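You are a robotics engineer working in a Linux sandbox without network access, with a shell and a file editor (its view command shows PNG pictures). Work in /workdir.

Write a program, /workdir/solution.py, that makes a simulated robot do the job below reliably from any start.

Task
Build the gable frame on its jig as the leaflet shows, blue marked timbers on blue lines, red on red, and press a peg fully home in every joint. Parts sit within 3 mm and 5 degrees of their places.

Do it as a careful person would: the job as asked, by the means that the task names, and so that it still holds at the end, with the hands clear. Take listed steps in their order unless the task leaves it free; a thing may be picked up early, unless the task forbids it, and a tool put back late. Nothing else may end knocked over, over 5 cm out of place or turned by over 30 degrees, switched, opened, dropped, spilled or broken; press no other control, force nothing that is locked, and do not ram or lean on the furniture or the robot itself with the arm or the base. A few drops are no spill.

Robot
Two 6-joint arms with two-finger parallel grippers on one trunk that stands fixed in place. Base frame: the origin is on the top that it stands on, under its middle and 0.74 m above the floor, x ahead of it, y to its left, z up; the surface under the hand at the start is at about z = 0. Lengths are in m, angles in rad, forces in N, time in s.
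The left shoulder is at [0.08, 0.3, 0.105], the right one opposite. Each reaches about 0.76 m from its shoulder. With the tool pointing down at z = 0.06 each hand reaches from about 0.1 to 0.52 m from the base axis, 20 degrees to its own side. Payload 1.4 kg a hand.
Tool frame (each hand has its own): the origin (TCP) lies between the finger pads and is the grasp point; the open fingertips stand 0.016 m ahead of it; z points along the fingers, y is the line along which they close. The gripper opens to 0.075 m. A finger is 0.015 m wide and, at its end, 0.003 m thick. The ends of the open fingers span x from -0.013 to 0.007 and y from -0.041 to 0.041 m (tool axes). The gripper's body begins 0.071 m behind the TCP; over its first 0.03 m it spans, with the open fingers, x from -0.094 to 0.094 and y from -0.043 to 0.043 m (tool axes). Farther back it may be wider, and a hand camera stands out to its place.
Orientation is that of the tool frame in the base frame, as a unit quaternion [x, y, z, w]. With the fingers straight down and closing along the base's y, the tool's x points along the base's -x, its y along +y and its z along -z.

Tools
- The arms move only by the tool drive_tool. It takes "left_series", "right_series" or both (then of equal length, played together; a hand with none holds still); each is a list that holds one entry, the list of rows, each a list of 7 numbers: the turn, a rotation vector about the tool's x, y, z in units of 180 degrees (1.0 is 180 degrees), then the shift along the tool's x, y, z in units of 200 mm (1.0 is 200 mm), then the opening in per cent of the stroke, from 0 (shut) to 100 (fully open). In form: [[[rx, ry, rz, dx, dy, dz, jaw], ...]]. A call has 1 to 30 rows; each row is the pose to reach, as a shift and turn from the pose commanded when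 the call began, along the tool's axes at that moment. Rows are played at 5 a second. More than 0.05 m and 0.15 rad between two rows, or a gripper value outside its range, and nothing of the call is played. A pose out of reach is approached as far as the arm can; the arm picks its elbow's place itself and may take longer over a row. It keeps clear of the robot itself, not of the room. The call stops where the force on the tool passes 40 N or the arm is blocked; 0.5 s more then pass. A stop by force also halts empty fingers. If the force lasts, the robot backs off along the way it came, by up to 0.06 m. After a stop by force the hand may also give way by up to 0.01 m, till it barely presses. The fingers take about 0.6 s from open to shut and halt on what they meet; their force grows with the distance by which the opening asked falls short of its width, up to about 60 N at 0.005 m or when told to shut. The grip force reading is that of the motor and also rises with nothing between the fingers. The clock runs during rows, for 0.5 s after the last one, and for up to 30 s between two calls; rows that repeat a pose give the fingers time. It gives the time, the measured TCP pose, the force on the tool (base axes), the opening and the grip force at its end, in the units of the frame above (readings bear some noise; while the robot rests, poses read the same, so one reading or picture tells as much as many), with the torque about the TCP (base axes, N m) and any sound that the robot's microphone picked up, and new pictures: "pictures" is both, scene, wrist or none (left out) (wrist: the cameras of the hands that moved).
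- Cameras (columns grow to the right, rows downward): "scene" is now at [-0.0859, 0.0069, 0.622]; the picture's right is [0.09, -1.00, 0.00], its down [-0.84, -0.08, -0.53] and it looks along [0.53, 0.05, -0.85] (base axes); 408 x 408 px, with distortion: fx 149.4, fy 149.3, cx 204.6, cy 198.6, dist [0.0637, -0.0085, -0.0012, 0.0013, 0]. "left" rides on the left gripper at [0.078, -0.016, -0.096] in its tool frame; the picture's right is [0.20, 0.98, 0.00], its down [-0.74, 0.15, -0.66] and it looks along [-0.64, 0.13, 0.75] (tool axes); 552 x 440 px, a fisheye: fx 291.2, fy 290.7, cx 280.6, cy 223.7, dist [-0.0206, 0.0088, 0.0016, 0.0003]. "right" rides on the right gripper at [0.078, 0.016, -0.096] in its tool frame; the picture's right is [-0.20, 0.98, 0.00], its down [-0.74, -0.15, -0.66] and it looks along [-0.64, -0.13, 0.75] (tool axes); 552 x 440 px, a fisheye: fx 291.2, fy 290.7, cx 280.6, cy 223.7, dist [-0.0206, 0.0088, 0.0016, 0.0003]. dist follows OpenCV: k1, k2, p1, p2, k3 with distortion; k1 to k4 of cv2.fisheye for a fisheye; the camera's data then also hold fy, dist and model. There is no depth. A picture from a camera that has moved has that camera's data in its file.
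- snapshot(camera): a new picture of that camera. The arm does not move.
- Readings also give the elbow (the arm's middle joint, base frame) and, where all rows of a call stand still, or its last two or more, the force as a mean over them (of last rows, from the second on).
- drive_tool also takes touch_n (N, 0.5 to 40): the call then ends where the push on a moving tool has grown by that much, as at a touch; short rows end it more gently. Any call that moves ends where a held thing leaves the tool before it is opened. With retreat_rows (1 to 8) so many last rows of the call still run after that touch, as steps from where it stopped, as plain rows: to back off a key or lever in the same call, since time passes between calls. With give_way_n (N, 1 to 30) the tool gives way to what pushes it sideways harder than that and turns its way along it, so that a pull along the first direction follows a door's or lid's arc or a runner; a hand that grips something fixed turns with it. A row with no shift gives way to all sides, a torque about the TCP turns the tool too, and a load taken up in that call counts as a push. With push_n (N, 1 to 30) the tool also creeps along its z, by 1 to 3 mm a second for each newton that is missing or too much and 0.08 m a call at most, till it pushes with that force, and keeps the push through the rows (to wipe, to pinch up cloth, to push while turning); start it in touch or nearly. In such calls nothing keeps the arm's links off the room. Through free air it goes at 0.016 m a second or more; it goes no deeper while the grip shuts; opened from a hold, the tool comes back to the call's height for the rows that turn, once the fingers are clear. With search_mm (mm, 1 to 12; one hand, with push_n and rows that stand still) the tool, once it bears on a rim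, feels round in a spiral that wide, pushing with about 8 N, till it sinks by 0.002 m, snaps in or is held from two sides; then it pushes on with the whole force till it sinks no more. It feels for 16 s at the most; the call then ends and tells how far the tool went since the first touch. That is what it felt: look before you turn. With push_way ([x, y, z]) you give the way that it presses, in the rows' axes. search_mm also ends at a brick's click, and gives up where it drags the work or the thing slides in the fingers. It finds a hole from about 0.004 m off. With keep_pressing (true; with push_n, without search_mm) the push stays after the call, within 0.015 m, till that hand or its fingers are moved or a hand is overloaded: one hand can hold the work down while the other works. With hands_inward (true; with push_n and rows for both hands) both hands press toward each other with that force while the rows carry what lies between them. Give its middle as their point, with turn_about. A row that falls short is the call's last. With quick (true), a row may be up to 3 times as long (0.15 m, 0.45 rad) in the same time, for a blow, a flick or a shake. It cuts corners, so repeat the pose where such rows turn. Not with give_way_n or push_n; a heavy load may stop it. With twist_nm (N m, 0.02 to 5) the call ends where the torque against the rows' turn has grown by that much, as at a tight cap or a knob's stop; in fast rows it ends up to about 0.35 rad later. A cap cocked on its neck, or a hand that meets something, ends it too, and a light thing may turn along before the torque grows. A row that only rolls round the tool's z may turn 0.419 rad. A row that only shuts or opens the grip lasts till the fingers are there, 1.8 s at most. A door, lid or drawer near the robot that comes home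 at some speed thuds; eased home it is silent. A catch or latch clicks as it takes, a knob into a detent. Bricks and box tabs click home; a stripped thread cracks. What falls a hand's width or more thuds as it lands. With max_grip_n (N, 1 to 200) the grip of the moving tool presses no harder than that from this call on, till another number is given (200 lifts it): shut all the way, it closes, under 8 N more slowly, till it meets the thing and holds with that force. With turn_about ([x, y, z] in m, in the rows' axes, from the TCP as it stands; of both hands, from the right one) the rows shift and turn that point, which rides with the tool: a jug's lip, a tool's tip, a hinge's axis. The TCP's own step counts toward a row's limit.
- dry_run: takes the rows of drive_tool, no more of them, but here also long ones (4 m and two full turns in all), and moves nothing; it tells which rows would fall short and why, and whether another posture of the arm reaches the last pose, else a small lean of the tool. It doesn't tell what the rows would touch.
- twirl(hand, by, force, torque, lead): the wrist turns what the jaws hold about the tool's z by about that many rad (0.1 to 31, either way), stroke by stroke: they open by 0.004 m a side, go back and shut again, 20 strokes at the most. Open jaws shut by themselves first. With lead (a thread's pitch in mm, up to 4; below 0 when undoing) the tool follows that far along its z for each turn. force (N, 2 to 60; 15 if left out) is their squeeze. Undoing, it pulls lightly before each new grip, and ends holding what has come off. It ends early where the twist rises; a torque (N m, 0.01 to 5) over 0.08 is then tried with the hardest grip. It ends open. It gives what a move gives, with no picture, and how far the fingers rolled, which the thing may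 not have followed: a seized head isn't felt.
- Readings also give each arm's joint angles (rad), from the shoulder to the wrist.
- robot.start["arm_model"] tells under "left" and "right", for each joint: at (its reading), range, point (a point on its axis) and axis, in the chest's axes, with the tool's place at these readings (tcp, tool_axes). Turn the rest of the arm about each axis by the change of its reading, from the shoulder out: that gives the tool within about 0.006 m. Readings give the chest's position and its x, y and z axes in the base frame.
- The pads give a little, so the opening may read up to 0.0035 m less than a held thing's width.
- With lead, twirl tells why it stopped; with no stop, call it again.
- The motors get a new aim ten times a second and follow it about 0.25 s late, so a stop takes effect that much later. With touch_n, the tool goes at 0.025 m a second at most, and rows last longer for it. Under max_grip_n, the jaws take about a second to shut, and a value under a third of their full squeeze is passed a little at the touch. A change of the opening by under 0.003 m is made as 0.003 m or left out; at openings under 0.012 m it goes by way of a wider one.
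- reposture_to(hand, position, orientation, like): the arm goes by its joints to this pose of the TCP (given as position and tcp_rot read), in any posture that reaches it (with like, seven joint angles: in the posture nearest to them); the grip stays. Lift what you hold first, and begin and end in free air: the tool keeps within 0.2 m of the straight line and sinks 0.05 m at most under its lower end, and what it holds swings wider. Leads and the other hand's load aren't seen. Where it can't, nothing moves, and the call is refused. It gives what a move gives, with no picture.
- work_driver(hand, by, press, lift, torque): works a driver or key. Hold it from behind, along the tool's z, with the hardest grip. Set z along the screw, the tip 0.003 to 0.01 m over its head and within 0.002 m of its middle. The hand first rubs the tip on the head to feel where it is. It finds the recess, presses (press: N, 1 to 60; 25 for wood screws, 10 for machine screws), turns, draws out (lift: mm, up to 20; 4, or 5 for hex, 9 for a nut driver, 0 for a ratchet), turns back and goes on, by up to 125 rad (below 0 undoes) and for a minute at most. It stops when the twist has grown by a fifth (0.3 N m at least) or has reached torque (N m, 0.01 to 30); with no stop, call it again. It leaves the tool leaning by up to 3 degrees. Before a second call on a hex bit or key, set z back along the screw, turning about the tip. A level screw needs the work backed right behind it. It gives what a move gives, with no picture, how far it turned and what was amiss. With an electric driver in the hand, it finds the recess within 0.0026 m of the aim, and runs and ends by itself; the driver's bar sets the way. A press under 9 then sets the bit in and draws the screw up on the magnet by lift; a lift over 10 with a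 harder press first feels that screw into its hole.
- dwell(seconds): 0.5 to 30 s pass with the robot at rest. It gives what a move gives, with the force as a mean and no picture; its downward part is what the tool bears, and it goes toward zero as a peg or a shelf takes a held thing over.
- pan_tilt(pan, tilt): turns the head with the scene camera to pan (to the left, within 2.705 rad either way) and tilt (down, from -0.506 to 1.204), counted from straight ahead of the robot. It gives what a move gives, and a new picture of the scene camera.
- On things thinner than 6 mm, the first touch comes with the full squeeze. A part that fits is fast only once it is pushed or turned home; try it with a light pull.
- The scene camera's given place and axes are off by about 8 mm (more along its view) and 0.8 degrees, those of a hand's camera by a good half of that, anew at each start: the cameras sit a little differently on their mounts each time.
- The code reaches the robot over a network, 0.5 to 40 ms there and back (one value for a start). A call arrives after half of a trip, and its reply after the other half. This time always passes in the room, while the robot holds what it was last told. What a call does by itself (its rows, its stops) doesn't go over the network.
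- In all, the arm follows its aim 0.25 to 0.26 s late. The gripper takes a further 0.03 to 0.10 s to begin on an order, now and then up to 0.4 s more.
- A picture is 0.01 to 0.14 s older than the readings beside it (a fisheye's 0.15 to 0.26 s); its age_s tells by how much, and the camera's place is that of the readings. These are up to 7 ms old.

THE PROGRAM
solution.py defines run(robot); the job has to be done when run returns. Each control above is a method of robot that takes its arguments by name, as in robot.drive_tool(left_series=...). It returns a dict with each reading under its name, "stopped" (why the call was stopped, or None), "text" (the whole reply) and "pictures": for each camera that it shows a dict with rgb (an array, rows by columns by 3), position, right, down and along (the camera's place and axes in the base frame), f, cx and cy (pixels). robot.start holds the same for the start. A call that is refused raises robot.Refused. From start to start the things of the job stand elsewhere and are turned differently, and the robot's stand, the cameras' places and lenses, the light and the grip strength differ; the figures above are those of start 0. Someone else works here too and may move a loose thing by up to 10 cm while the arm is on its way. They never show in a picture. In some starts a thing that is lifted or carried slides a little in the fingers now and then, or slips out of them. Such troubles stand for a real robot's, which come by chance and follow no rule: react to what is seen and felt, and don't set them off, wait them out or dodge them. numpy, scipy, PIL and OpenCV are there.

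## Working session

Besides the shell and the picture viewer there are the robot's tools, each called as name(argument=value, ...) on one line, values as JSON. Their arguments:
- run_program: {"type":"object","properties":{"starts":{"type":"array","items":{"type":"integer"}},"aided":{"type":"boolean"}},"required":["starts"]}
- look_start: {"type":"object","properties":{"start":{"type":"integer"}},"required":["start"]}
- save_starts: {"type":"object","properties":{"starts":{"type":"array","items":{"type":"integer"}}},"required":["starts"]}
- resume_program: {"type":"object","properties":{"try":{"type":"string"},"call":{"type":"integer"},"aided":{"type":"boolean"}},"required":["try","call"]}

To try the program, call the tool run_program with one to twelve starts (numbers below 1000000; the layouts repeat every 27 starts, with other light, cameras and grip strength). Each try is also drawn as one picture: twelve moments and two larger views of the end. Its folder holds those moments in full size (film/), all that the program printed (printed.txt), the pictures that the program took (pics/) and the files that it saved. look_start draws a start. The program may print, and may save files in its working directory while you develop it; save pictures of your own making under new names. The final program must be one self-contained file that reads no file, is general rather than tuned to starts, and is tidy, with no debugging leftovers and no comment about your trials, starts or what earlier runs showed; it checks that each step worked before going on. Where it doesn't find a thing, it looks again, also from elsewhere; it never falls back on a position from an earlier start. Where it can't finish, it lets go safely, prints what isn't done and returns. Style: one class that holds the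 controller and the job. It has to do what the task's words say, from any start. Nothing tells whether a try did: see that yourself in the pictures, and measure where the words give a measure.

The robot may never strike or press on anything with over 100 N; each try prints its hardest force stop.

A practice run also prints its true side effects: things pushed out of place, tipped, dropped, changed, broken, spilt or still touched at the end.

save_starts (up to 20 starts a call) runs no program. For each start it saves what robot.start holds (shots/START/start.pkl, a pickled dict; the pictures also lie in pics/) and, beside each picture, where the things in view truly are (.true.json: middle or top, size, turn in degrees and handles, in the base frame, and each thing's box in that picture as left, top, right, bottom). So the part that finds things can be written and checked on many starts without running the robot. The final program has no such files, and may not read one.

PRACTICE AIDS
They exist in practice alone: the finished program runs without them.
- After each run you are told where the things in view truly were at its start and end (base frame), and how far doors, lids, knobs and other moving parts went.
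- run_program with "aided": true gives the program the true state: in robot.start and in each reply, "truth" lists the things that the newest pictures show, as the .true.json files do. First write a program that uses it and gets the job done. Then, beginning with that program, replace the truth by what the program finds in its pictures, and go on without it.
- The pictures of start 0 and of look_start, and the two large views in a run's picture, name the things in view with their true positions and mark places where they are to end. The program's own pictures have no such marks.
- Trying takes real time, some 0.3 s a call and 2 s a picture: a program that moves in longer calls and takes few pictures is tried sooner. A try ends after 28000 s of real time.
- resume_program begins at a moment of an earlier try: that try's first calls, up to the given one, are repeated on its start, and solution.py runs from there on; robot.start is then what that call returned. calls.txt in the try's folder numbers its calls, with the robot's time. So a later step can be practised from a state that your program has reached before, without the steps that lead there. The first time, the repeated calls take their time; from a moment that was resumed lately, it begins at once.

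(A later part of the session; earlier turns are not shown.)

```bash
cd /workdir; cat src/a_geometry.py src/b_parts.py
```

```text
"""Builds the timber gable frame on its jig and presses a peg into every joint.

Both arms are first calibrated against the lines on the jig. Every timber and peg is then found
with the hand cameras, measured again in the hand, and steered to its place by sight.
Poses are 4x4 matrices in the base frame; twists are (rotation vector, shift) about a pivot.
"""
import contextlib
import itertools
from collections import namedtuple
from types import SimpleNamespace

import cv2
import numpy as np
from scipy.spatial.transform import Rotation

MM = 0.001
X, Y, Z = 0, 1, 2


# ---------------------------------------------------------------------------------- geometry

def spin(axis, angle):
    """Turn about one of the coordinate axes; takes arrays of angles too."""
    angle = np.asarray(angle, float)
    pose = np.zeros(angle.shape + (4, 4)) + np.eye(4)
    i, j = (axis + 1) % 3, (axis + 2) % 3
    pose[..., i, i] = pose[..., j, j] = np.cos(angle)
    pose[..., j, i], pose[..., i, j] = np.sin(angle), -np.sin(angle)
    return pose


def shift(x=0.0, y=0.0, z=0.0):
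    """Pure shift; takes arrays too."""
    step = np.stack(np.broadcast_arrays(x, y, z), -1)
    pose = np.zeros(step.shape[:-1] + (4, 4)) + np.eye(4)
    pose[..., :3, 3] = step
    return pose


def place(pose):
    return pose[..., :3, 3]


def heading(pose):
    return np.arctan2(pose[..., 1, 0], pose[..., 0, 0])


def level(pose, z):
    """The pose laid flat at height z."""
    return shift(pose[..., 0, 3], pose[..., 1, 3], z) @ spin(Z, heading(pose))


def apply(pose, points):
    return points @ np.swapaxes(pose[..., :3, :3], -1, -2) + pose[..., None, :3, 3]


def motion(twist, pivot):
    """The rigid motion that a twist about the pivot stands for."""
    twist = np.asarray(twist, float)
    pose = np.zeros(twist.shape[:-1] + (4, 4)) + np.eye(4)
    pose[..., :3, :3] = Rotation.from_rotvec(twist[..., :3]).as_matrix()
    pose[..., :3, 3] = pivot - pose[..., :3, :3] @ pivot + twist[..., 3:]
    return pose


def twist_between(start, end):
    """The twist about the start's origin that leads to the end."""
    turn = Rotation.from_matrix(end[..., :3, :3] @ np.swapaxes(start[..., :3, :3], -1, -2))
    return np.concatenate([turn.as_rotvec(), place(end) - place(start)], -1)


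def norm(vectors):
    return np.linalg.norm(vectors, axis=-1)


def unit(vectors):
    return vectors / (norm(vectors)[..., None] + 1e-12)


def spread(turns, shifts, frame=np.eye(4)):
    """Covariance of a twist from its standard deviations along the axes of a frame."""
    axes = np.kron(np.eye(2), frame[:3, :3])
    return axes @ np.diag(np.square(np.r_[turns, shifts])) @ axes.T


def around(corners, z, count=12):
    """Points at height z on the sides of a polygon, so many on each."""
    shares = np.linspace(0, 1, count, endpoint=False)[:, None, None]
    ring = (corners + (np.roll(corners, -1, 0) - corners) * shares).swapaxes(0, 1).reshape(-1, 2)
    return np.c_[ring, np.full(len(ring), z)]


def outside(corners, points):
    """About how far points lie outside a convex polygon, seen from above; negative within it."""
    along = unit(np.roll(corners, -1, 0) - corners)
    normals = np.c_[along[:, 1], -along[:, 0]]
    return (points[..., :2] @ normals.T - (corners * normals).sum(1)).max(-1)


def grid(*axes):
    """All combinations of the values, as one flat array for each axis."""
    return np.reshape(np.meshgrid(*axes, indexing="ij"), (len(axes), -1))


def eased(length):
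    """Shares of a way that is so many full steps long, with a soft start and a softer end."""
    count = int(np.ceil(length + min(1.5 * length, 2.2) + 1e-6))
    steps = np.minimum(1, np.minimum(0.5 * np.arange(1, count + 1), 0.15 * 2.0**np.arange(count)[::-1]))
    return np.cumsum(steps) / steps.sum()


inv = np.linalg.inv


# -------------------------------------------------------------------------------------- arms

SIDE = {"left": 1, "right": -1}
LOWER = np.array([-2.5, -1.53, 0.5, -1.5359, -1.5359, -2.059])  # the elbow is never let straight
UPPER = np.array([2.5, 2.05, 3.05, 1.5359, 1.5359, 2.059])
JOINT_AXES = (Z, Y, Y, Y, Z, Z)
SHOULDER, UPPER_ARM, FOREARM, ELBOW_RISE, WRIST = 0.02, 0.264, 0.245, 0.06, 0.074
FLANGE = shift(0.044, 0, 0.1663)
STROKE, FINGERTIP = 0.075, 0.016
STIFFNESS = np.array([80, 80, 80, 10, 10, 10])  # of the joints' servos (N m per rad)
DOWN = spin(Y, np.pi)
# Sections of a finger in the tool frame (mm): z, from x, to x, thickness.
FINGER = ((16, -8, 6, 3), (-8, -18, 7, 9), (-50, -47, 8, 31), (-66, -58, 8, 31))


def arm_base(hand):
    return np.array([0.06, 0.3 * SIDE[hand], 0.105])


def body_gap(points):
    """Least distance of each set of points from the head's pole and the arms' feet."""
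    feet = [norm(points[..., :2] - arm_base(hand)[:2]) - 0.06 for hand in SIDE]
    return np.minimum.reduce([norm(points[..., :2]) - 0.075, *feet]).min(-1)


def links(hand, q):
    """The frames of the six joints and of the tool."""
    q = np.moveaxis(q, -1, 0)
    steps = (shift(*arm_base(hand)) @ spin(Z, q[0]),
             shift(SHOULDER) @ spin(Y, q[1]),
             shift(z=UPPER_ARM) @ spin(Y, q[2] - np.pi / 2),
             shift(FOREARM, 0, ELBOW_RISE) @ spin(Y, q[3]),
             shift(WRIST) @ spin(Z, q[4]),
             spin(Y, np.pi / 2) @ spin(Z, q[5]),
             FLANGE)
    return list(itertools.accumulate(steps, np.matmul))


def forward(hand, q):
    return links(hand, q)[-1]


def inverse(hand, tool):
    """Joint angles for a tool pose; NaN where the arm is too short."""
    wrist = place(tool @ inv(FLANGE)) - arm_base(hand)
    yaw = np.arctan2(wrist[..., 1], wrist[..., 0])
    local = spin(Z, -yaw) @ tool
    bend = np.arcsin(np.clip(local[..., 1, 2], -1, 1))
    pitch = np.arctan2(-local[..., 2, 2], local[..., 0, 2])
    out = norm(wrist[..., :2]) - SHOULDER - WRIST * np.cos(pitch)
    up = wrist[..., 2] + WRIST * np.sin(pitch)
    span, fore = np.hypot(out, up), np.hypot(FOREARM, ELBOW_RISE)
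    with np.errstate(invalid="ignore"):
        lift = np.arctan2(out, up) - np.arccos((UPPER_ARM**2 + span**2 - fore**2) / (2 * UPPER_ARM * span))
        elbow = np.arccos((span**2 - UPPER_ARM**2 - fore**2) / (2 * UPPER_ARM * fore))
    elbow = elbow + np.arctan2(ELBOW_RISE, FOREARM)
    roll = heading(spin(Y, -np.pi / 2) @ spin(Z, -bend) @ spin(Y, -pitch) @ local)
    return np.stack([yaw, lift, elbow, pitch - lift - elbow + np.pi / 2, bend, roll], -1)


def slack(q):
    """How far the joints are from their limits; negative where the pose is out of reach."""
    return np.nan_to_num(np.minimum(q - LOWER, UPPER - q).min(-1), nan=-1.0)


def jacobian(hand, q, pivot):
    """Twist about the pivot for each joint, as columns."""
    frames = links(hand, q)
    axes = np.stack([frame[..., :3, axis] for frame, axis in zip(frames, JOINT_AXES)], -2)
    levers = pivot[..., None, :] - np.stack([place(frame) for frame in frames[:6]], -2)
    return np.swapaxes(np.concatenate([axes, np.cross(axes, levers)], -1), -1, -2)


def strain(hand, q, point, force):
    """How far the aims must lie beyond the joints for a point of the tool to press with this force."""
    return force @ jacobian(hand, q, apply(forward(hand, q), point[None])[0])[3:] / STIFFNESS


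def gravity_torque(hand, q):
    """Rough torque of the arm's own weight on each joint, which makes the links sag."""
    frames = links(hand, q)
    torque = 0.0
    for last, centre, mass in ((1, (0, 0, 0.13), 1.4), (2, (0.12, 0, 0.03), 1.0),
                               (3, (0.05, 0, 0), 0.7), (5, (0, 0, 0.07), 0.75)):
        lift = jacobian(hand, q, place(frames[last] @ shift(*centre)))[..., 5, :]
        torque = torque - 9.81 * mass * lift * (np.arange(6) <= last)
    return torque


def upright(hand, position, pitch=0.0, roll=0.0, lean=0.0):
    """A tool pose that points down, then is pitched away from its arm, leaned and rolled."""
    position = np.asarray(position, float)
    out = position - arm_base(hand)
    return (shift(*np.moveaxis(position, -1, 0)) @ spin(Z, np.arctan2(out[..., 1], out[..., 0]))
            @ spin(Y, -np.asarray(pitch)) @ spin(X, lean) @ DOWN @ spin(Z, roll))


def finger_points(openings):
    """Close-set points on the fingers at these openings, and a few on the body, in the tool frame."""
    z, x0, x1, thick = (np.interp([16, 12, 8, 3, -2, -8, -15, -23, -34], [s[0] for s in FINGER[::-1]], column) * MM
                        for column in np.transpose(FINGER[::-1]))
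    points = [np.stack(np.broadcast_arrays(np.linspace(x0, x1, 6), side * (opening / 2 + out * thick), z), -1)
              for opening in openings for side in (-1, 1) for out in (0, 1)]
    return np.vstack([np.reshape(points, (-1, 3)), gripper_solids(0)[0]])


def gripper_solids(opening):
    """The fingers and the gripper's body in the tool frame, each as two rings of points."""
    def ring(z, x0, x1, y0, y1):
        return around(np.array([(x0, y0), (x1, y0), (x1, y1), (x0, y1)]) * MM, z * MM, 3)

    solids = [np.vstack([ring(-66, -94, 14, -48, 48), ring(-110, -94, 14, -48, 48)])]
    for side in (-1, 1):
        rings = [ring(z, x0, x1, side * opening / MM / 2, side * (opening / MM / 2 + thick))
                 for z, x0, x1, thick in FINGER]
        solids += [np.vstack(pair) for pair in zip(rings, rings[1:])]
    return solids


# ------------------------------------------------------------------------------ jig and parts
# The jig's frame lies on its top face in the middle of the tie beam, with x toward the apex and
# y toward the blue side. A timber's frame lies in the middle of its top face, x along it.
# A peg's frame lies on its axis where the head meets the shank, with z toward the tip.

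HALF, HEIGHT = 11 * MM, 20 * MM
HOLE_RADIUS, NOTCH_PLAY, MARK_HALF = 4.05 * MM, 0.25 * MM, (11 * MM, 9 * MM)
HEAD, SHANK, HEAD_RADIUS, SHANK_RADIUS, TIP_RADIUS = np.array([16, 19, 6.5, 4, 2.8]) * MM
TIP = np.array([0, 0, SHANK])
BOARD = np.array([[-153, -204], [185, -204], [185, 204], [-153, 204]]) * MM
BOARD_TOP, PIN_RADIUS, PIN_HEIGHT = 12 * MM, 5 * MM, 8 * MM
PINS = np.array([(x, side * y) for side in (1, -1)
                 for x, y in ((0, 191), (-17, 135), (17, 75), (-121, 88), (-121, 122))]) * MM
LEAFLET, LEAFLET_SLOPE = np.array([(0, -210), (297, -210), (297, 210), (0, 210)]) * MM, np.radians(62)
RED, WHITE, BLUE, WOOD, OAK = range(5)

# In the leaflet's order: middle (mm) and heading (degrees) on the jig, length along the centre
# line (mm), slant of the two ends, colour, and place of the mark (mm).
TIMBERS = {
    "tie beam": ((0, 0), 90, 370, (0, 0), WHITE, None),
    "blue post": ((-62, 105), 0, 146, (0, 0), BLUE, -51.5),
    "red post": ((-62, -105), 0, 146, (0, 0), RED, -51.5),
    "blue brace": ((-32.5, 72.5), -45, 123, (1, -1), BLUE, 0),
    "red brace": ((-32.5, -72.5), 45, 123, (-1, 1), RED, 0),
    "blue rafter": ((62.3, 87.7), -45, 270, (0, 0), BLUE, -35),
    "red rafter": ((62.3, -87.7), 45, 270, (0, 0), RED, -35),
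    "collar beam": ((72, 0), 90, 187.1, (-1, 1), WHITE, None),
}
# Lower timber, upper timber, and the place of the peg on the jig (mm); the joints with the most play come last.
JOINTS = [(lower.format(colour), upper.format(colour), (x, side * y))
          for lower, upper, x, y in (("tie beam", "{} rafter", 0, 150), ("{} rafter", "collar beam", 72, 78),
                                     ("tie beam", "{} brace", 0, 40), ("{} post", "{} brace", -65, 105),
                                     ("tie beam", "{} post", 0, 105))
          for colour, side in (("red", -1), ("blue", 1))] + [("blue rafter", "red rafter", (150, 0))]


def trace(corners, z, channel, skip=()):
    """Edge points round a polygon, as rows of place, direction and picture channel.

    The brighter side of an edge lies to the left of its direction."""
    rows = []
    for i, (a, b) in enumerate(zip(corners, np.roll(corners, -1, 0))):
        length = norm(b - a)
        count = int(length / (5 * MM if length > 35 * MM else 3 * MM))
        if i not in skip:
            rows += [[*(a + unit(b - a) * at), z, *unit(b - a), 0, channel]
                     for at in np.linspace(3 * MM, length - 3 * MM, count * (count > 2))]
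    return np.array(rows).reshape(-1, 7)


def rim(centre, count=16):
    """Edge points round a peg hole."""
    angle = np.arange(count) * 2 * np.pi / count
    out = np.stack([np.cos(angle), np.sin(angle), 0 * angle], -1)
    return np.c_[centre + HOLE_RADIUS * out, np.cross(out, [0, 0, 1]), np.full(count, WOOD)]


def moved(pose, edges):
    return np.c_[apply(pose, edges[:, :3]), edges[:, 3:6] @ pose[:3, :3].T, edges[:, 6]]


def strip(start, end):
    """Corners of a stretch of timber between two cuts, each given as place and slant."""
    return np.array([(at + slant * y, y) for (at, slant), y in
                     ((start, -HALF), (end, -HALF), (end, HALF), (start, HALF))])


def flat_thing(name, outline, height, faces, holes, colour=WHITE, mark=None):
    """A timber or the peg block: its top faces, holes and mark give the edges that a camera sees."""
    holes = np.array(holes)
    edges = [trace(face, 0, WOOD) for face in faces] + [rim(hole) for hole in holes]
    keys = [(WHITE, hole) for hole in holes]
    if mark is not None:
        corners = np.array([(-1, -1), (-1, 1), (1, 1), (1, -1)]) * MARK_HALF + (mark, 0)
        edges = [part[np.abs(part[:, 0] - mark) > MARK_HALF[0] + 2 * MM] for part in edges]
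        edges.append(trace(corners, 0.25 * MM, WOOD, skip=(1, 3)))
        keys.append((colour, np.array([mark, 0, 0])))
    return SimpleNamespace(name=name, outline=outline, height=height, faces=faces, holes=holes, keys=keys,
                           edges=np.vstack(edges), pose=None, last_seen=None, seated=False)


def block_model():
    outline = np.array([(-1, -1), (1, -1), (1, 1), (-1, 1)]) * (107.5 * MM, 35 * MM)
    holes = [(x * MM, y * MM, 0) for x in range(-90, 91, 36) for y in (-18, 18)]
    return flat_thing("peg block", outline, 26 * MM, [outline], holes)


def timber_model(name):
    """A timber with its notches, its seat on the jig, and the timber that it meets at each hole."""
    middle, angle, length, slants, colour, mark = TIMBERS[name]
    seat = shift(*np.multiply(middle, MM), HEIGHT) @ spin(Z, np.radians(angle))
    ends = [(-length * MM / 2, slants[0]), (length * MM / 2, slants[1])]
    holes, cuts, mates = [], list(ends), []
    for lower, upper, at in JOINTS:
        if name in (lower, upper):
            along = (inv(seat) @ [*np.multiply(at, MM), 0, 1])[0]
            holes.append((along, 0, -HEIGHT / 2 if name == lower else 0))
            mates.append(upper if name == lower else lower)
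            if name == lower:
                cross = np.radians(TIMBERS[upper][1] - angle)
                reach = (HALF + NOTCH_PLAY) / abs(np.sin(cross))
                cuts += [(min(along + way * reach, ends[1][0]), 1 / np.tan(cross)) for way in (-1, 1)]
    cuts.sort()
    faces = [strip(a, b) for a, b in zip(cuts[::2], cuts[1::2]) if b[0] - a[0] > MM]
    timber = flat_thing(name, strip(*ends), HEIGHT, faces, holes, colour, mark if mark is None else mark * MM)
    timber.seat, timber.mates, timber.colour, timber.length = seat, mates, colour, length * MM
    timber.rolled_about = np.zeros(3)
    return timber


def jig_lines(timbers):
    """Points on the outlines that are drawn on the jig, away from their crossings."""
    parts = [moved(t.seat @ shift(z=-HEIGHT), trace(t.outline, 0, t.colour)) for t in timbers]
    gaps = [[np.abs(outside(other.outline, apply(inv(other.seat), part[:, :3]))) > 4 * MM
             for other in timbers if other is not timber] for part, timber in zip(parts, timbers)]
    return np.vstack([part[np.all(gap, 0)] for part, gap in zip(parts, gaps)])


def peg_outline(shoulder):
    """Edge points of a peg's silhouette as rows of place and direction: across, in depth, and along the peg.

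    The head's shoulder has its points at the given angles."""
    rows = [(side * radius, 0, z * MM, 0, 0, side) for side in (1, -1)
            for radius, stations in ((HEAD_RADIUS, range(-13, 0, 3)), (SHANK_RADIUS, range(6, 16, 3))) for z in stations]
    for z, radius, way, angles in ((-HEAD, HEAD_RADIUS - MM, -1, (-0.8, -0.4, 0, 0.4, 0.8)),
                                   (0, HEAD_RADIUS - 0.2 * MM, 1, shoulder), (SHANK, TIP_RADIUS, 1, (-0.6, 0, 0.6))):
        rows += [(radius * np.sin(a), way * radius * np.cos(a), z, -way * np.cos(a), np.sin(a), 0) for a in angles]
    return np.array(rows)


PEG_OUTLINE, PEG_STATIONS = peg_outline((-1, 1)), np.linspace(-HEAD, SHANK - 2 * MM, 12)
HEAD_OUTLINE = np.array([row for row in peg_outline((-1, -0.6, -0.2, 0.2, 0.6, 1)) if row[2] <= 0])
SHANK_OUTLINE = PEG_OUTLINE[PEG_OUTLINE[:, 2] > 0]


def new_peg(pose, score):
    return SimpleNamespace(name="peg", pose=pose, score=score, seated=False, joint=None, presses=0)


def standing(peg):
    return peg.pose[2, 2] < -0.95


def spine(pose):
    """Points along a peg's axis, from the head to the tip."""
    return apply(pose, np.outer(PEG_STATIONS, [0, 0, 1]))


def overlap(pose, other):
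    """Whether two pegs at these poses would take up the same room, seen from above."""
    return norm(spine(pose)[:, None, :2] - spine(other)[:, :2]).min() < 6 * MM


def resting(relief, x, y, yaw, tilt):
    """Poses of a peg that lies on the relief with its tip toward the heading yaw, and down by tilt."""
    poses = shift(x, y) @ spin(Z, yaw) @ spin(Y, np.pi / 2 + np.asarray(tilt))
    axis = spine(poses)
    radii = np.where(PEG_STATIONS < 2 * MM, HEAD_RADIUS, SHANK_RADIUS) * np.cos(tilt)[..., None]
    return shift(z=(height(relief, axis) + radii - axis[..., 2]).max(-1)) @ poses


def on_table(points):
    return (np.abs(points[..., :2] - (0.36, 0.08)) < (0.4, 0.59)).all(-1)


def cell(points):
    """Column and row in a relief, which is a map of heights over the table at a millimetre a cell."""
    return np.clip(np.round(points[..., :2] / MM + (150, 800)).astype(np.int32), 0, (999, 1599))


def height(relief, points):
    column, row = np.moveaxis(cell(points), -1, 0)
    return relief[row, column] * MM


def solids(thing, pose):
    """The thing as prisms, each given by the ring of points round either of its ends."""
    if thing.name != "peg":
        return [apply(pose, np.vstack([around(thing.outline, z) for z in (0, -thing.height)]))]
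    ring = rim(0, 8)[:, :3] / HOLE_RADIUS
    return [apply(pose, np.vstack([radius * ring, radius * ring + (0, 0, end)]))
            for radius, end in ((HEAD_RADIUS, -HEAD), (SHANK_RADIUS, SHANK))]
```

```bash
cd /workdir; cat src/c_vision.py
```

```text
# ------------------------------------------------------------------------------------ vision

def camera_pose(picture):
    pose = shift(*picture["position"])
    pose[:3, :3] = Rotation.from_matrix(np.transpose([picture[k] for k in ("right", "down", "along")])).as_matrix()
    return pose


def project(view, points):
    """Pixels of points of the base frame."""
    lens, k = view.picture, view.picture["dist"]
    x, y, z = np.moveaxis((points - place(view.pose)) @ view.pose[:3, :3], -1, 0)
    if lens["model"] == "fisheye":
        radius = np.hypot(x, y) + 1e-12
        angle = np.minimum(np.arctan2(radius, z), 1.7)
        scale = angle * np.polyval([*k[::-1], 1], angle**2) / radius
    else:
        z = np.maximum(z, MM)
        scale = np.polyval([k[1], k[0], 1], np.minimum((x * x + y * y) / (z * z), 4)) / z
    return np.stack([lens["cx"] + lens["f"] * x * scale, lens["cy"] + lens["fy"] * y * scale], -1)


def unproject(view, pixels, z):
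    """Where the rays of a hand camera's pixels meet the level z."""
    lens = view.picture
    flat = (np.asarray(pixels, float) - (lens["cx"], lens["cy"])) / (lens["f"], lens["fy"])
    angle = bent = norm(flat)[..., None]
    for _ in range(4):
        angle = bent / np.polyval([*lens["dist"][::-1], 1], angle**2)
    rays = np.concatenate([np.sin(angle) * unit(flat), np.cos(angle)], -1) @ view.pose[:3, :3].T
    return place(view.pose) + rays * (z - view.pose[2, 3]) / np.minimum(rays[..., 2:], -1e-3)


def sample(image, pixels):
    """Values of an image at any array of pixels; zero outside of it."""
    count = pixels.size // 2
    flat = np.resize(pixels.astype(np.float32), (count // 1024 + 1, 1024, 2))
    values = cv2.remap(image, flat, None, cv2.INTER_LINEAR).reshape(-1, *image.shape[2:])
    return values[:count].reshape(pixels.shape[:-1] + image.shape[2:])


def blur(image, sigma):
    return cv2.GaussianBlur(image, (0, 0), sigma)


def channels(rgb):
    """One value for each kind of edge: red, white and blue lines, and pale wood."""
    red, green, blue = np.moveaxis(rgb, -1, 0)
    return np.stack([red, green, blue, (red + green) / 2])


def tints(rgb):
    """Red over green and green over blue, as logarithms."""
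    return -np.diff(np.log(rgb + 4), axis=-1)


def oak_map(rgb, board_tint):
    """How much each pixel looks like a peg, from 0 to 1: redder than table and timbers, yellower than the jig."""
    redder, yellower = np.moveaxis(tints(blur(rgb.astype(np.float32), 0.8)) - np.float32(board_tint), -1, 0)
    return np.clip(np.minimum((redder - 0.38 * yellower + 0.115) / 0.13, (yellower - 0.3 * redder) / 0.1), 0, 1)


def colours(view, pixels):
    return sample(view.picture["rgb"].astype(np.float32), pixels)


def visible(view, points):
    return sample(view.free, project(view, points)) > 0


def steepness(eye, points):
    """Sine of the angle at which the eye looks down on the points; zero where an arm's foot hides them."""
    rays = points - eye
    sines = -unit(rays)[..., 2]
    for foot in (arm_base(hand)[:2] for hand in SIDE):
        share = np.clip(((foot - eye[..., :2]) * unit(rays[..., :2])).sum(-1) / norm(rays[..., :2]), 0, 1)
        sines = sines * (norm(eye[..., :2] + share[..., None] * rays[..., :2] - foot) > 0.05)
    return sines


def line_maps(rgb):
    """How much each pixel looks like a thin red, white or blue line."""
    logs = blur(np.log(rgb.astype(np.float32) + 8), 0.8)
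    red, green, blue = np.moveaxis(cv2.morphologyEx(logs, cv2.MORPH_TOPHAT, np.ones((9, 9), np.uint8)), -1, 0)
    return np.clip(np.dstack([2 * (red - 0.7 * blue - 0.08), (np.minimum(red, green) - 0.15) * (blue > 0.6 * red),
                              1.5 * (blue - red - 0.08)]), 0, 1)


def hide(view, free, prisms, margin=3):
    """A copy of the mask of free pixels, without what these prisms cover."""
    free = free.copy()
    for prism in prisms:
        top, bottom = np.split(np.round(project(view, prism)).astype(np.int32), 2)
        sides = np.stack([top, np.roll(top, -1, 0), np.roll(bottom, -1, 0), bottom], 1)
        for polygon in (top, bottom, *sides):
            cv2.fillPoly(free, [polygon], 0)
        cv2.polylines(free, [top, bottom, *sides], True, 0, 2 * margin)
    return free


def find_edges(view, edges, radius):
    """Looks across each edge point for its edge: gives pixels, normals and contrasts."""
    pixels = project(view, edges[:, :3])
    along = unit(project(view, edges[:, :3] + MM * edges[:, 3:6]) - pixels)
    normal = np.c_[along[:, 1], -along[:, 0]]
    offsets = np.arange(-radius - 4, radius + 4.1, 0.5)
    grid = (pixels[:, None, None] + normal[:, None, None] * offsets[:, None, None]
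            + along[:, None, None] * np.array([[-1.5], [0], [1.5]]))
    taps = np.arange(-8, 9) / 2
    ridge = (1 - (taps / 1.6)**2) * np.exp(-(taps / 1.6)**2 / 2)
    response = np.zeros((len(edges), len(offsets) - 16), np.float32)
    for channel in np.unique(edges[:, 6]).astype(int):
        rows = edges[:, 6] == channel
        kernel = ridge - ridge.mean() if channel < WOOD else taps * np.exp(-taps**2 / 1.5)
        values = channels(colours(view, grid[rows]).mean(2))
        if channel == OAK:  # in the gripper's shadow, a peg is merely dark
            profiles = [sample(view.oak, grid[rows]).mean(2) / 2, -np.log(values[WOOD] + 8) / 3, *values[:WOOD]]
        else:
            profiles = [values[channel] / (values[channel].max(1, keepdims=True) + 10)]
            if channel == WOOD:  # before white paper, wood is the darker one
                profiles.append(-np.maximum(values[BLUE] - 100, 0) / 400)
        steps = np.array([cv2.filter2D(profile, -1, kernel[None] / kernel[kernel > 0].sum()) for profile in profiles])
        if channel == OAK:  # tint and darkness tell a peg's edge from others; the plain colours place it best
            likely = np.clip(cv2.dilate(steps[:2].max(0), np.ones((1, 5))) / 0.08 - 0.3, 0, 1)
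            steps = [likely * np.linalg.norm(steps[2:], axis=0) / (values[WOOD].max(1, keepdims=True) + 40)]
        response[rows] = np.max(steps, 0)[:, 8:-8]
    offsets = offsets[9:-9]
    before, middle, after = response[:, :-2], response[:, 1:-1], response[:, 2:]
    peaks = middle * (middle >= before) * (middle >= after)
    best = np.arange(len(edges)), (peaks * np.exp(-(offsets / radius)**2)).argmax(1)
    fine = (before[best] - after[best]) / np.minimum(before[best] - 2 * middle[best] + after[best], -1e-6) / 4
    return pixels + normal * (offsets[best[1]] + np.clip(fine, -0.5, 0.5))[:, None], normal, peaks[best]


def fit_edges(view, edges, free, pivot, cov, radii=(8, 4, 2.5, 2.5)):
    """Moves a set of edge points onto their edges in the picture, within a prior covariance.

    Gives the motion, its covariance, and the number and the share of the visible points that fit."""
    twist, prior = np.zeros(6), inv(cov)
    fit = SimpleNamespace(motion=np.eye(4), cov=cov, count=0, share=0.0)
    for radius in radii:
        pixels = project(view, apply(fit.motion, edges[:, :3]))
        seen = edges[sample(free, pixels) > 0]
        if len(seen) < 6:
            return SimpleNamespace(motion=np.eye(4), cov=cov, count=0, share=0.0)
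        found, normal, contrast = find_edges(view, moved(fit.motion, seen), radius)
        for _ in range(4):
            points = apply(fit.motion, seen[:, :3])
            nudged = project(view, points + np.vstack([np.zeros(3), 1e-5 * np.eye(3)])[:, None])
            miss, *rest = ((found - nudged) * normal).sum(-1)
            slope = (miss - rest).T / 1e-5
            rows = np.c_[np.cross(points - pivot - twist[3:], slope), slope]
            weight = np.clip(contrast / 0.08 - 0.5, 0, 1) / (1 + (miss / (radius / 5))**2)
            fit.cov = inv(rows.T @ (rows * weight[:, None]) + prior)
            twist = twist + fit.cov @ (rows.T @ (weight * miss) - prior @ twist)
            fit.motion = motion(twist, pivot)
        fit.count = int(((contrast > 0.06) & (np.abs(miss) < 1.0)).sum())
        fit.share = fit.count / len(seen)
    return fit


def search_lines(view, lines, cov, rng):
    """Coarse search for the motion about the camera that puts the jig's lines onto the picture's."""
    maps, pivot, lines = line_maps(view.picture["rgb"]) * view.free[..., None], place(view.pose), lines[::2]
    root = np.linalg.cholesky(cov)
    twists, scale = 1.2 * rng.normal(size=(5000, 6)) @ root.T, 0.4
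    for sigma in (5, 4, 4, 3, 3, 2, 2, 1.5):
        values = sample(blur(maps, sigma), project(view, apply(motion(twists, pivot), lines[:, :3])))
        score = np.sqrt(values[:, np.arange(len(lines)), lines[:, 6].astype(int)]).sum(1)
        best = twists[np.argsort(-score)[:40]]
        twists = np.vstack([best, np.repeat(best, 25, 0) + scale * rng.normal(size=(1000, 6)) @ root.T])
        scale *= 0.7
    return motion(twists[0], pivot)


def top_view(view, image, bounds, z, step):
    """The image as seen from above on the level z; rows run along x and columns along y."""
    (x0, x1), (y0, y1) = bounds
    xs, ys = np.meshgrid(np.arange(x0, x1, step), np.arange(y0, y1, step), indexing="ij")
    points = np.dstack([xs, ys, np.full_like(xs, z)])
    return sample(image, project(view, points)), points


def spot_jig(picture):
    """Rough place and heading of the jig: in the scene picture it is darker than all four sides round it."""
    step = 4 * MM
    view = SimpleNamespace(picture=picture, pose=camera_pose(picture))
    shade, points = top_view(view, np.log(picture["rgb"][..., 1].astype(np.float32) + 8),
                             ((0.0, 0.9), (-0.5, 0.6)), BOARD_TOP, step)
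    shade = np.clip(shade, *np.percentile(shade[20:150, 50:-50], (15, 55)))
    offsets = np.moveaxis(np.mgrid[-80:81, -80:81], 0, -1) * step
    found = []
    for angle in np.radians(np.arange(-20, 21, 2)):
        local = offsets @ spin(Z, angle)[:2, :2]
        beyond = np.dstack([BOARD.min(0) - local, local - BOARD.max(0)])
        depth, side = beyond.max(-1), beyond.argmax(-1)
        score = 0.0
        for nearest in (side == i for i in range(4)):
            inner, outer = nearest & (depth < 0) & (depth > -24 * MM), nearest & (depth > 0) & (depth < 16 * MM)
            score = score + np.sqrt(np.maximum(cv2.filter2D(shade, -1, outer / outer.sum() - inner / inner.sum()), 0))
        cell = np.unravel_index(score.argmax(), score.shape)
        found.append((score[cell], *points[cell][:2], angle))
    return np.array(max(found)[1:])


def summits(score, least, most, apart=9):
    """Cells of the highest local maxima of a map."""
    cells = np.argwhere((score > least) & (score >= cv2.dilate(score, np.ones((apart, apart), np.uint8))))
    return tuple(cells[np.argsort(-score[tuple(cells.T)])[:most]].T)


def below(view, image, z):
    """The image from above on the level z, at a millimetre a cell, the cells' places, and which of them it shows."""
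    reach = 1.7 * (view.pose[2, 3] - z) * np.array([-1, 1])
    values, points = top_view(view, image.astype(np.float32), place(view.pose)[:2, None] + reach, z, MM)
    return values, points, visible(view, points)


def find_keys(view):
    """Pixels of what looks like a hole in wood (under WHITE), a red mark or a blue mark."""
    rgb, points, shown = below(view, view.picture["rgb"], HEIGHT)
    shade = blur(np.log(channels(rgb)[WOOD] + 8), 1)
    ring = np.sort([np.roll(shade, np.round(1.5 * spot / MM).astype(int), (0, 1)) for spot in rim(0, 12)[:, :2]], 0)
    red, green, blue = np.moveaxis(blur(rgb, 5) + 8, -1, 0)
    scores = {WHITE: blur(ring[1] - blur(shade, 1.5), 1) * (green > 1.1 * blue),
              RED: (red - green) / (red + green) - 0.2, BLUE: (blue - red) / (blue + red) + 0.05}
    shown = cv2.erode(np.uint8(shown), np.ones((9, 9), np.uint8))
    return {kind: project(view, points[summits(score * shown, 0.15, 25)]) for kind, score in scores.items()}


def key_places(views, kind, z):
    """The holes or marks of all views on the level z, each of them once."""
    points = np.vstack([unproject(view, view.keys[kind], z) for view in views])
    near = norm(points[:, None] - points) < 2.5 * MM
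    return (near @ points / near.sum(1)[:, None])[~np.triu(near, 1).any(0)]


def exposed(view, thing, pose):
    """The thing's edge points at this pose, except those hidden in notches and those beside a sliver of a side face."""
    points, eye = thing.edges[:, :3], place(inv(pose) @ view.pose)
    passing = points + (eye - points) * (points[:, 2] / (points[:, 2] - eye[2]))[:, None]
    hidden = (np.min([outside(face, passing) for face in thing.faces], 0) < MM) & (points[:, 2] < 0)
    facing = (np.cross(thing.edges[:, 3:6], [0, 0, 1]) * unit(eye - points)).sum(1)
    side = facing * thing.height / norm(eye - points) * view.picture["f"]
    sliver = (side > 0.7) & (side < 5) & (outside(thing.outline, points) > -0.1 * MM)
    return moved(pose, thing.edges[~hidden & ~sliver])


def fit_thing(view, thing, pose, cov, pivot=None, **options):
    """Fits a flat thing to the picture; the evidence weighs the edge points that fit against those that do not."""
    fit = fit_edges(view, exposed(view, thing, pose), view.free, place(pose) if pivot is None else pivot, cov, **options)
    fit.pose = fit.motion @ pose
    fit.evidence = fit.count * (3 - 2 / max(fit.share, 0.01))
    return fit


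def guess_poses(views, thing, ground):
    """Poses of a flat thing that put two of its holes or marks onto two in the pictures."""
    keys = [(key, key_places(views, kind, ground + thing.height + key[2])) for kind, key in thing.keys[::-1][:6]]
    poses = []
    for (a, starts), (b, ends) in itertools.combinations(keys, 2):
        spans = (ends - starts[:, None])[..., :2]
        i, j = np.nonzero(np.abs(norm(spans) - norm((b - a)[:2])) < 2.5 * MM + 0.02 * norm(b - a))
        turn = np.arctan2(*spans[i, j].T[::-1]) - np.arctan2(*(b - a)[1::-1])
        poses.append(shift(*((starts[i] + ends[j]) / 2).T) @ spin(Z, turn) @ shift(*-(a + b) / 2))
    return np.concatenate(poses)


def outline_score(view, edges, poses):
    """A quick count of the edge points that have the brighter side within, for each of many poses."""
    inward = 2 * MM * np.cross([0, 0, 1], edges[:, 3:6])
    pixels = project(view, np.stack([apply(poses, edges[:, :3] + way * inward) for way in (1, -1)]))
    inner, outer = channels(colours(view, pixels))[WOOD] + 8
    return ((np.clip(np.log(inner / outer) / 0.15, -1, 1) - 0.5) * sample(view.free, pixels).all(0)).sum(1)


def well_marked(view, thing, pose):
    """Whether the thing's mark, if it is in view, has its colour."""
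    kind, key = thing.keys[-1]
    point = apply(pose, key[None])
    if kind == WHITE or not visible(view, point)[0]:
        return True
    red, green, blue = colours(view, project(view, point))[0]
    return blue > 1.2 * red if kind == BLUE else red > 1.7 * green


def pale_map(rgb):
    """How strongly yellow each pixel is, as a logarithm; the timbers are more so than all else."""
    values = channels(blur(rgb.astype(np.float32), 1))
    return np.log(np.maximum(values[WOOD] - values[BLUE], 0) + 30)


def bar_spot(view, length):
    """Score, middle and heading of the clearest pale bar of this length."""
    step, found = 3 * MM, []
    shade, points = top_view(view, pale_map(view.picture["rgb"]), place(view.pose)[:2, None] + (-0.3, 0.3), 0.03, step)
    shown = visible(view, points) & (steepness(place(view.pose), points) > 0.5) & on_table(points)
    layers = np.float32(np.dstack([shade, shown, points[..., :2]]))
    for turn in np.arange(0, np.pi, 0.05):
        warp = cv2.getRotationMatrix2D((100, 100), -np.degrees(turn), 1)
        shade, shown, x, y = cv2.split(cv2.warpAffine(layers, warp, (200, 200)))
        ridge = np.clip((shade - np.maximum(np.roll(shade, 7, 1), np.roll(shade, -7, 1))) / 0.3, -1, 1)
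        score = cv2.blur(ridge * shown, (3, int(length / step)), borderType=cv2.BORDER_CONSTANT)
        best = np.unravel_index(score.argmax(), score.shape)
        found.append((score[best], x[best], y[best], turn))
    return max(found)


def search_bar(views, length, spot, rng):
    """The score and the pose of the pale bar near a spot that best fits the views, whichever way it is rolled."""
    edges = trace(strip((-length / 2, 0), (length / 2, 0)), 0, WOOD)[::2]
    inward, maps = np.cross([0, 0, 1], edges[:, 3:6]), [pale_map(view.picture["rgb"]) for view in views]
    scale = np.array([15 * MM, 15 * MM, 0.05, 8 * MM, 0.1])
    tries = np.r_[spot, 0.025, 0] + scale * rng.normal(size=(4000, 5))
    for _ in range(9):
        x, y, yaw, z, pitch = tries.T
        poses, score = shift(x, y, z) @ spin(Z, yaw) @ spin(Y, pitch), 0
        for view, shade in zip(views, maps):
            nearer = np.sign(((place(inv(poses) @ view.pose)[:, None] - edges[:, :3]) * inward).sum(-1, keepdims=True))
            outline = edges[:, :3] + nearer * (0, 0, HEIGHT / 2)
            pixels = project(view, np.stack([apply(poses, outline + way * 3 * MM * inward) for way in (1, -1)]))
            inner, outer = sample(shade, pixels)
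            score = score + ((np.tanh((inner - outer) / 0.3) - 0.2) * sample(view.free, pixels).all(0)).mean(1)
        order, scale = np.argsort(-score)[:25], 0.65 * scale
        tries = np.vstack([tries[order], np.repeat(tries[order], 20, 0) + scale * rng.normal(size=(500, 5))])
    return score[order[0]] / len(views), poses[order[0]]


def silhouette(view, poses, outline=PEG_OUTLINE):
    """The edge points of a peg's outline as the camera sees it, for one pose or many."""
    along, ray = poses[..., :3, 2], unit(place(poses) - place(view.pose))
    across = unit(np.cross(ray, along))
    depth = np.cross(across, along) * np.where((along * ray).sum(-1, keepdims=True) > 0, 1, -1)
    axes = np.stack([across, depth, along], -2)
    points = outline[:, :3] @ axes + place(poses)[..., None, :]
    return np.concatenate([points, outline[:, 3:] @ axes, np.full_like(points[..., :1], OAK)], -1)


def fit_peg(view, pose, cov, outline=PEG_OUTLINE):
    """Fits a peg's outline to the picture, from starts all over the range that the covariance allows."""
    sizes, axes = np.linalg.eigh(cov[3:, 3:])
    reaches = np.round(2.2 * np.sqrt(sizes) / (2 * MM))
    fits = []
    for start in 2 * MM * grid(*(np.arange(-reach, reach + 1) for reach in reaches)).T @ axes.T:
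        fit = fit_edges(view, silhouette(view, shift(*start) @ pose, outline), view.free, place(pose), cov, (4, 2.5, 2.5))
        fit.pose = fit.motion @ shift(*start) @ pose
        step = place(fit.pose) - place(pose)
        fit.evidence = fit.count * (3 - 2 / max(fit.share, 0.01)) - 0.3 * step @ inv(cov[3:, 3:]) @ step
        fits.append(fit)
    return max(fits, key=lambda fit: fit.evidence)


def peg_score(view, poses, outline=PEG_OUTLINE):
    """How clearly the picture shows oak within a peg's outline and none round it, from -1 to 1."""
    edges = silhouette(view, poses, outline)
    inward = 1.3 * MM * unit(np.cross(place(view.pose) - edges[..., :3], edges[..., 3:6]))
    pixels = project(view, np.stack([edges[..., :3] + inward, edges[..., :3] - inward]))
    inner, outer = sample(view.oak, pixels)
    shown = sample(view.free, pixels).all(0)
    return (np.tanh((inner - outer) / 0.4) * shown).sum(-1) / np.maximum(shown.sum(-1), 0.5 * shown.shape[-1])


def peg_spots(view):
    """Places of patches of oak that are seen steeply enough."""
    oak, points, shown = below(view, view.oak, 10 * MM)
    return points[summits(blur(oak * shown, 5) * (steepness(place(view.pose), points) > 0.55), 0.25, 20, 19)]


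def search_peg(views, spot, relief, rng):
    """The score and the pose of the lying peg near a spot that best fits the views."""
    scale = np.array([6 * MM, 6 * MM, 0.5, 0.3])
    tries = np.r_[spot[:2], 0, 0] + scale * rng.normal(size=(1600, 4))
    tries[:, 2] = rng.uniform(-np.pi, np.pi, len(tries))
    uneven = np.ptp(height(relief, spot + 6 * rim(0)[:, :3])) > 0
    for _ in range(7):
        tries[:, 3] = np.clip(tries[:, 3], -0.8, 0.8) * (np.abs(tries[:, 3]) > 0.2) * uneven
        poses = resting(relief, *tries.T)
        score = np.sort([peg_score(view, poses) for view in views], 0)[-3:].mean(0) - 0.05 * (tries[:, 3] != 0)
        order, scale = np.argsort(-score)[:25], 0.6 * scale
        tries = np.vstack([tries[order], np.repeat(tries[order], 12, 0) + scale * rng.normal(size=(300, 4))])
    return score[order[0]], poses[order[0]]
```

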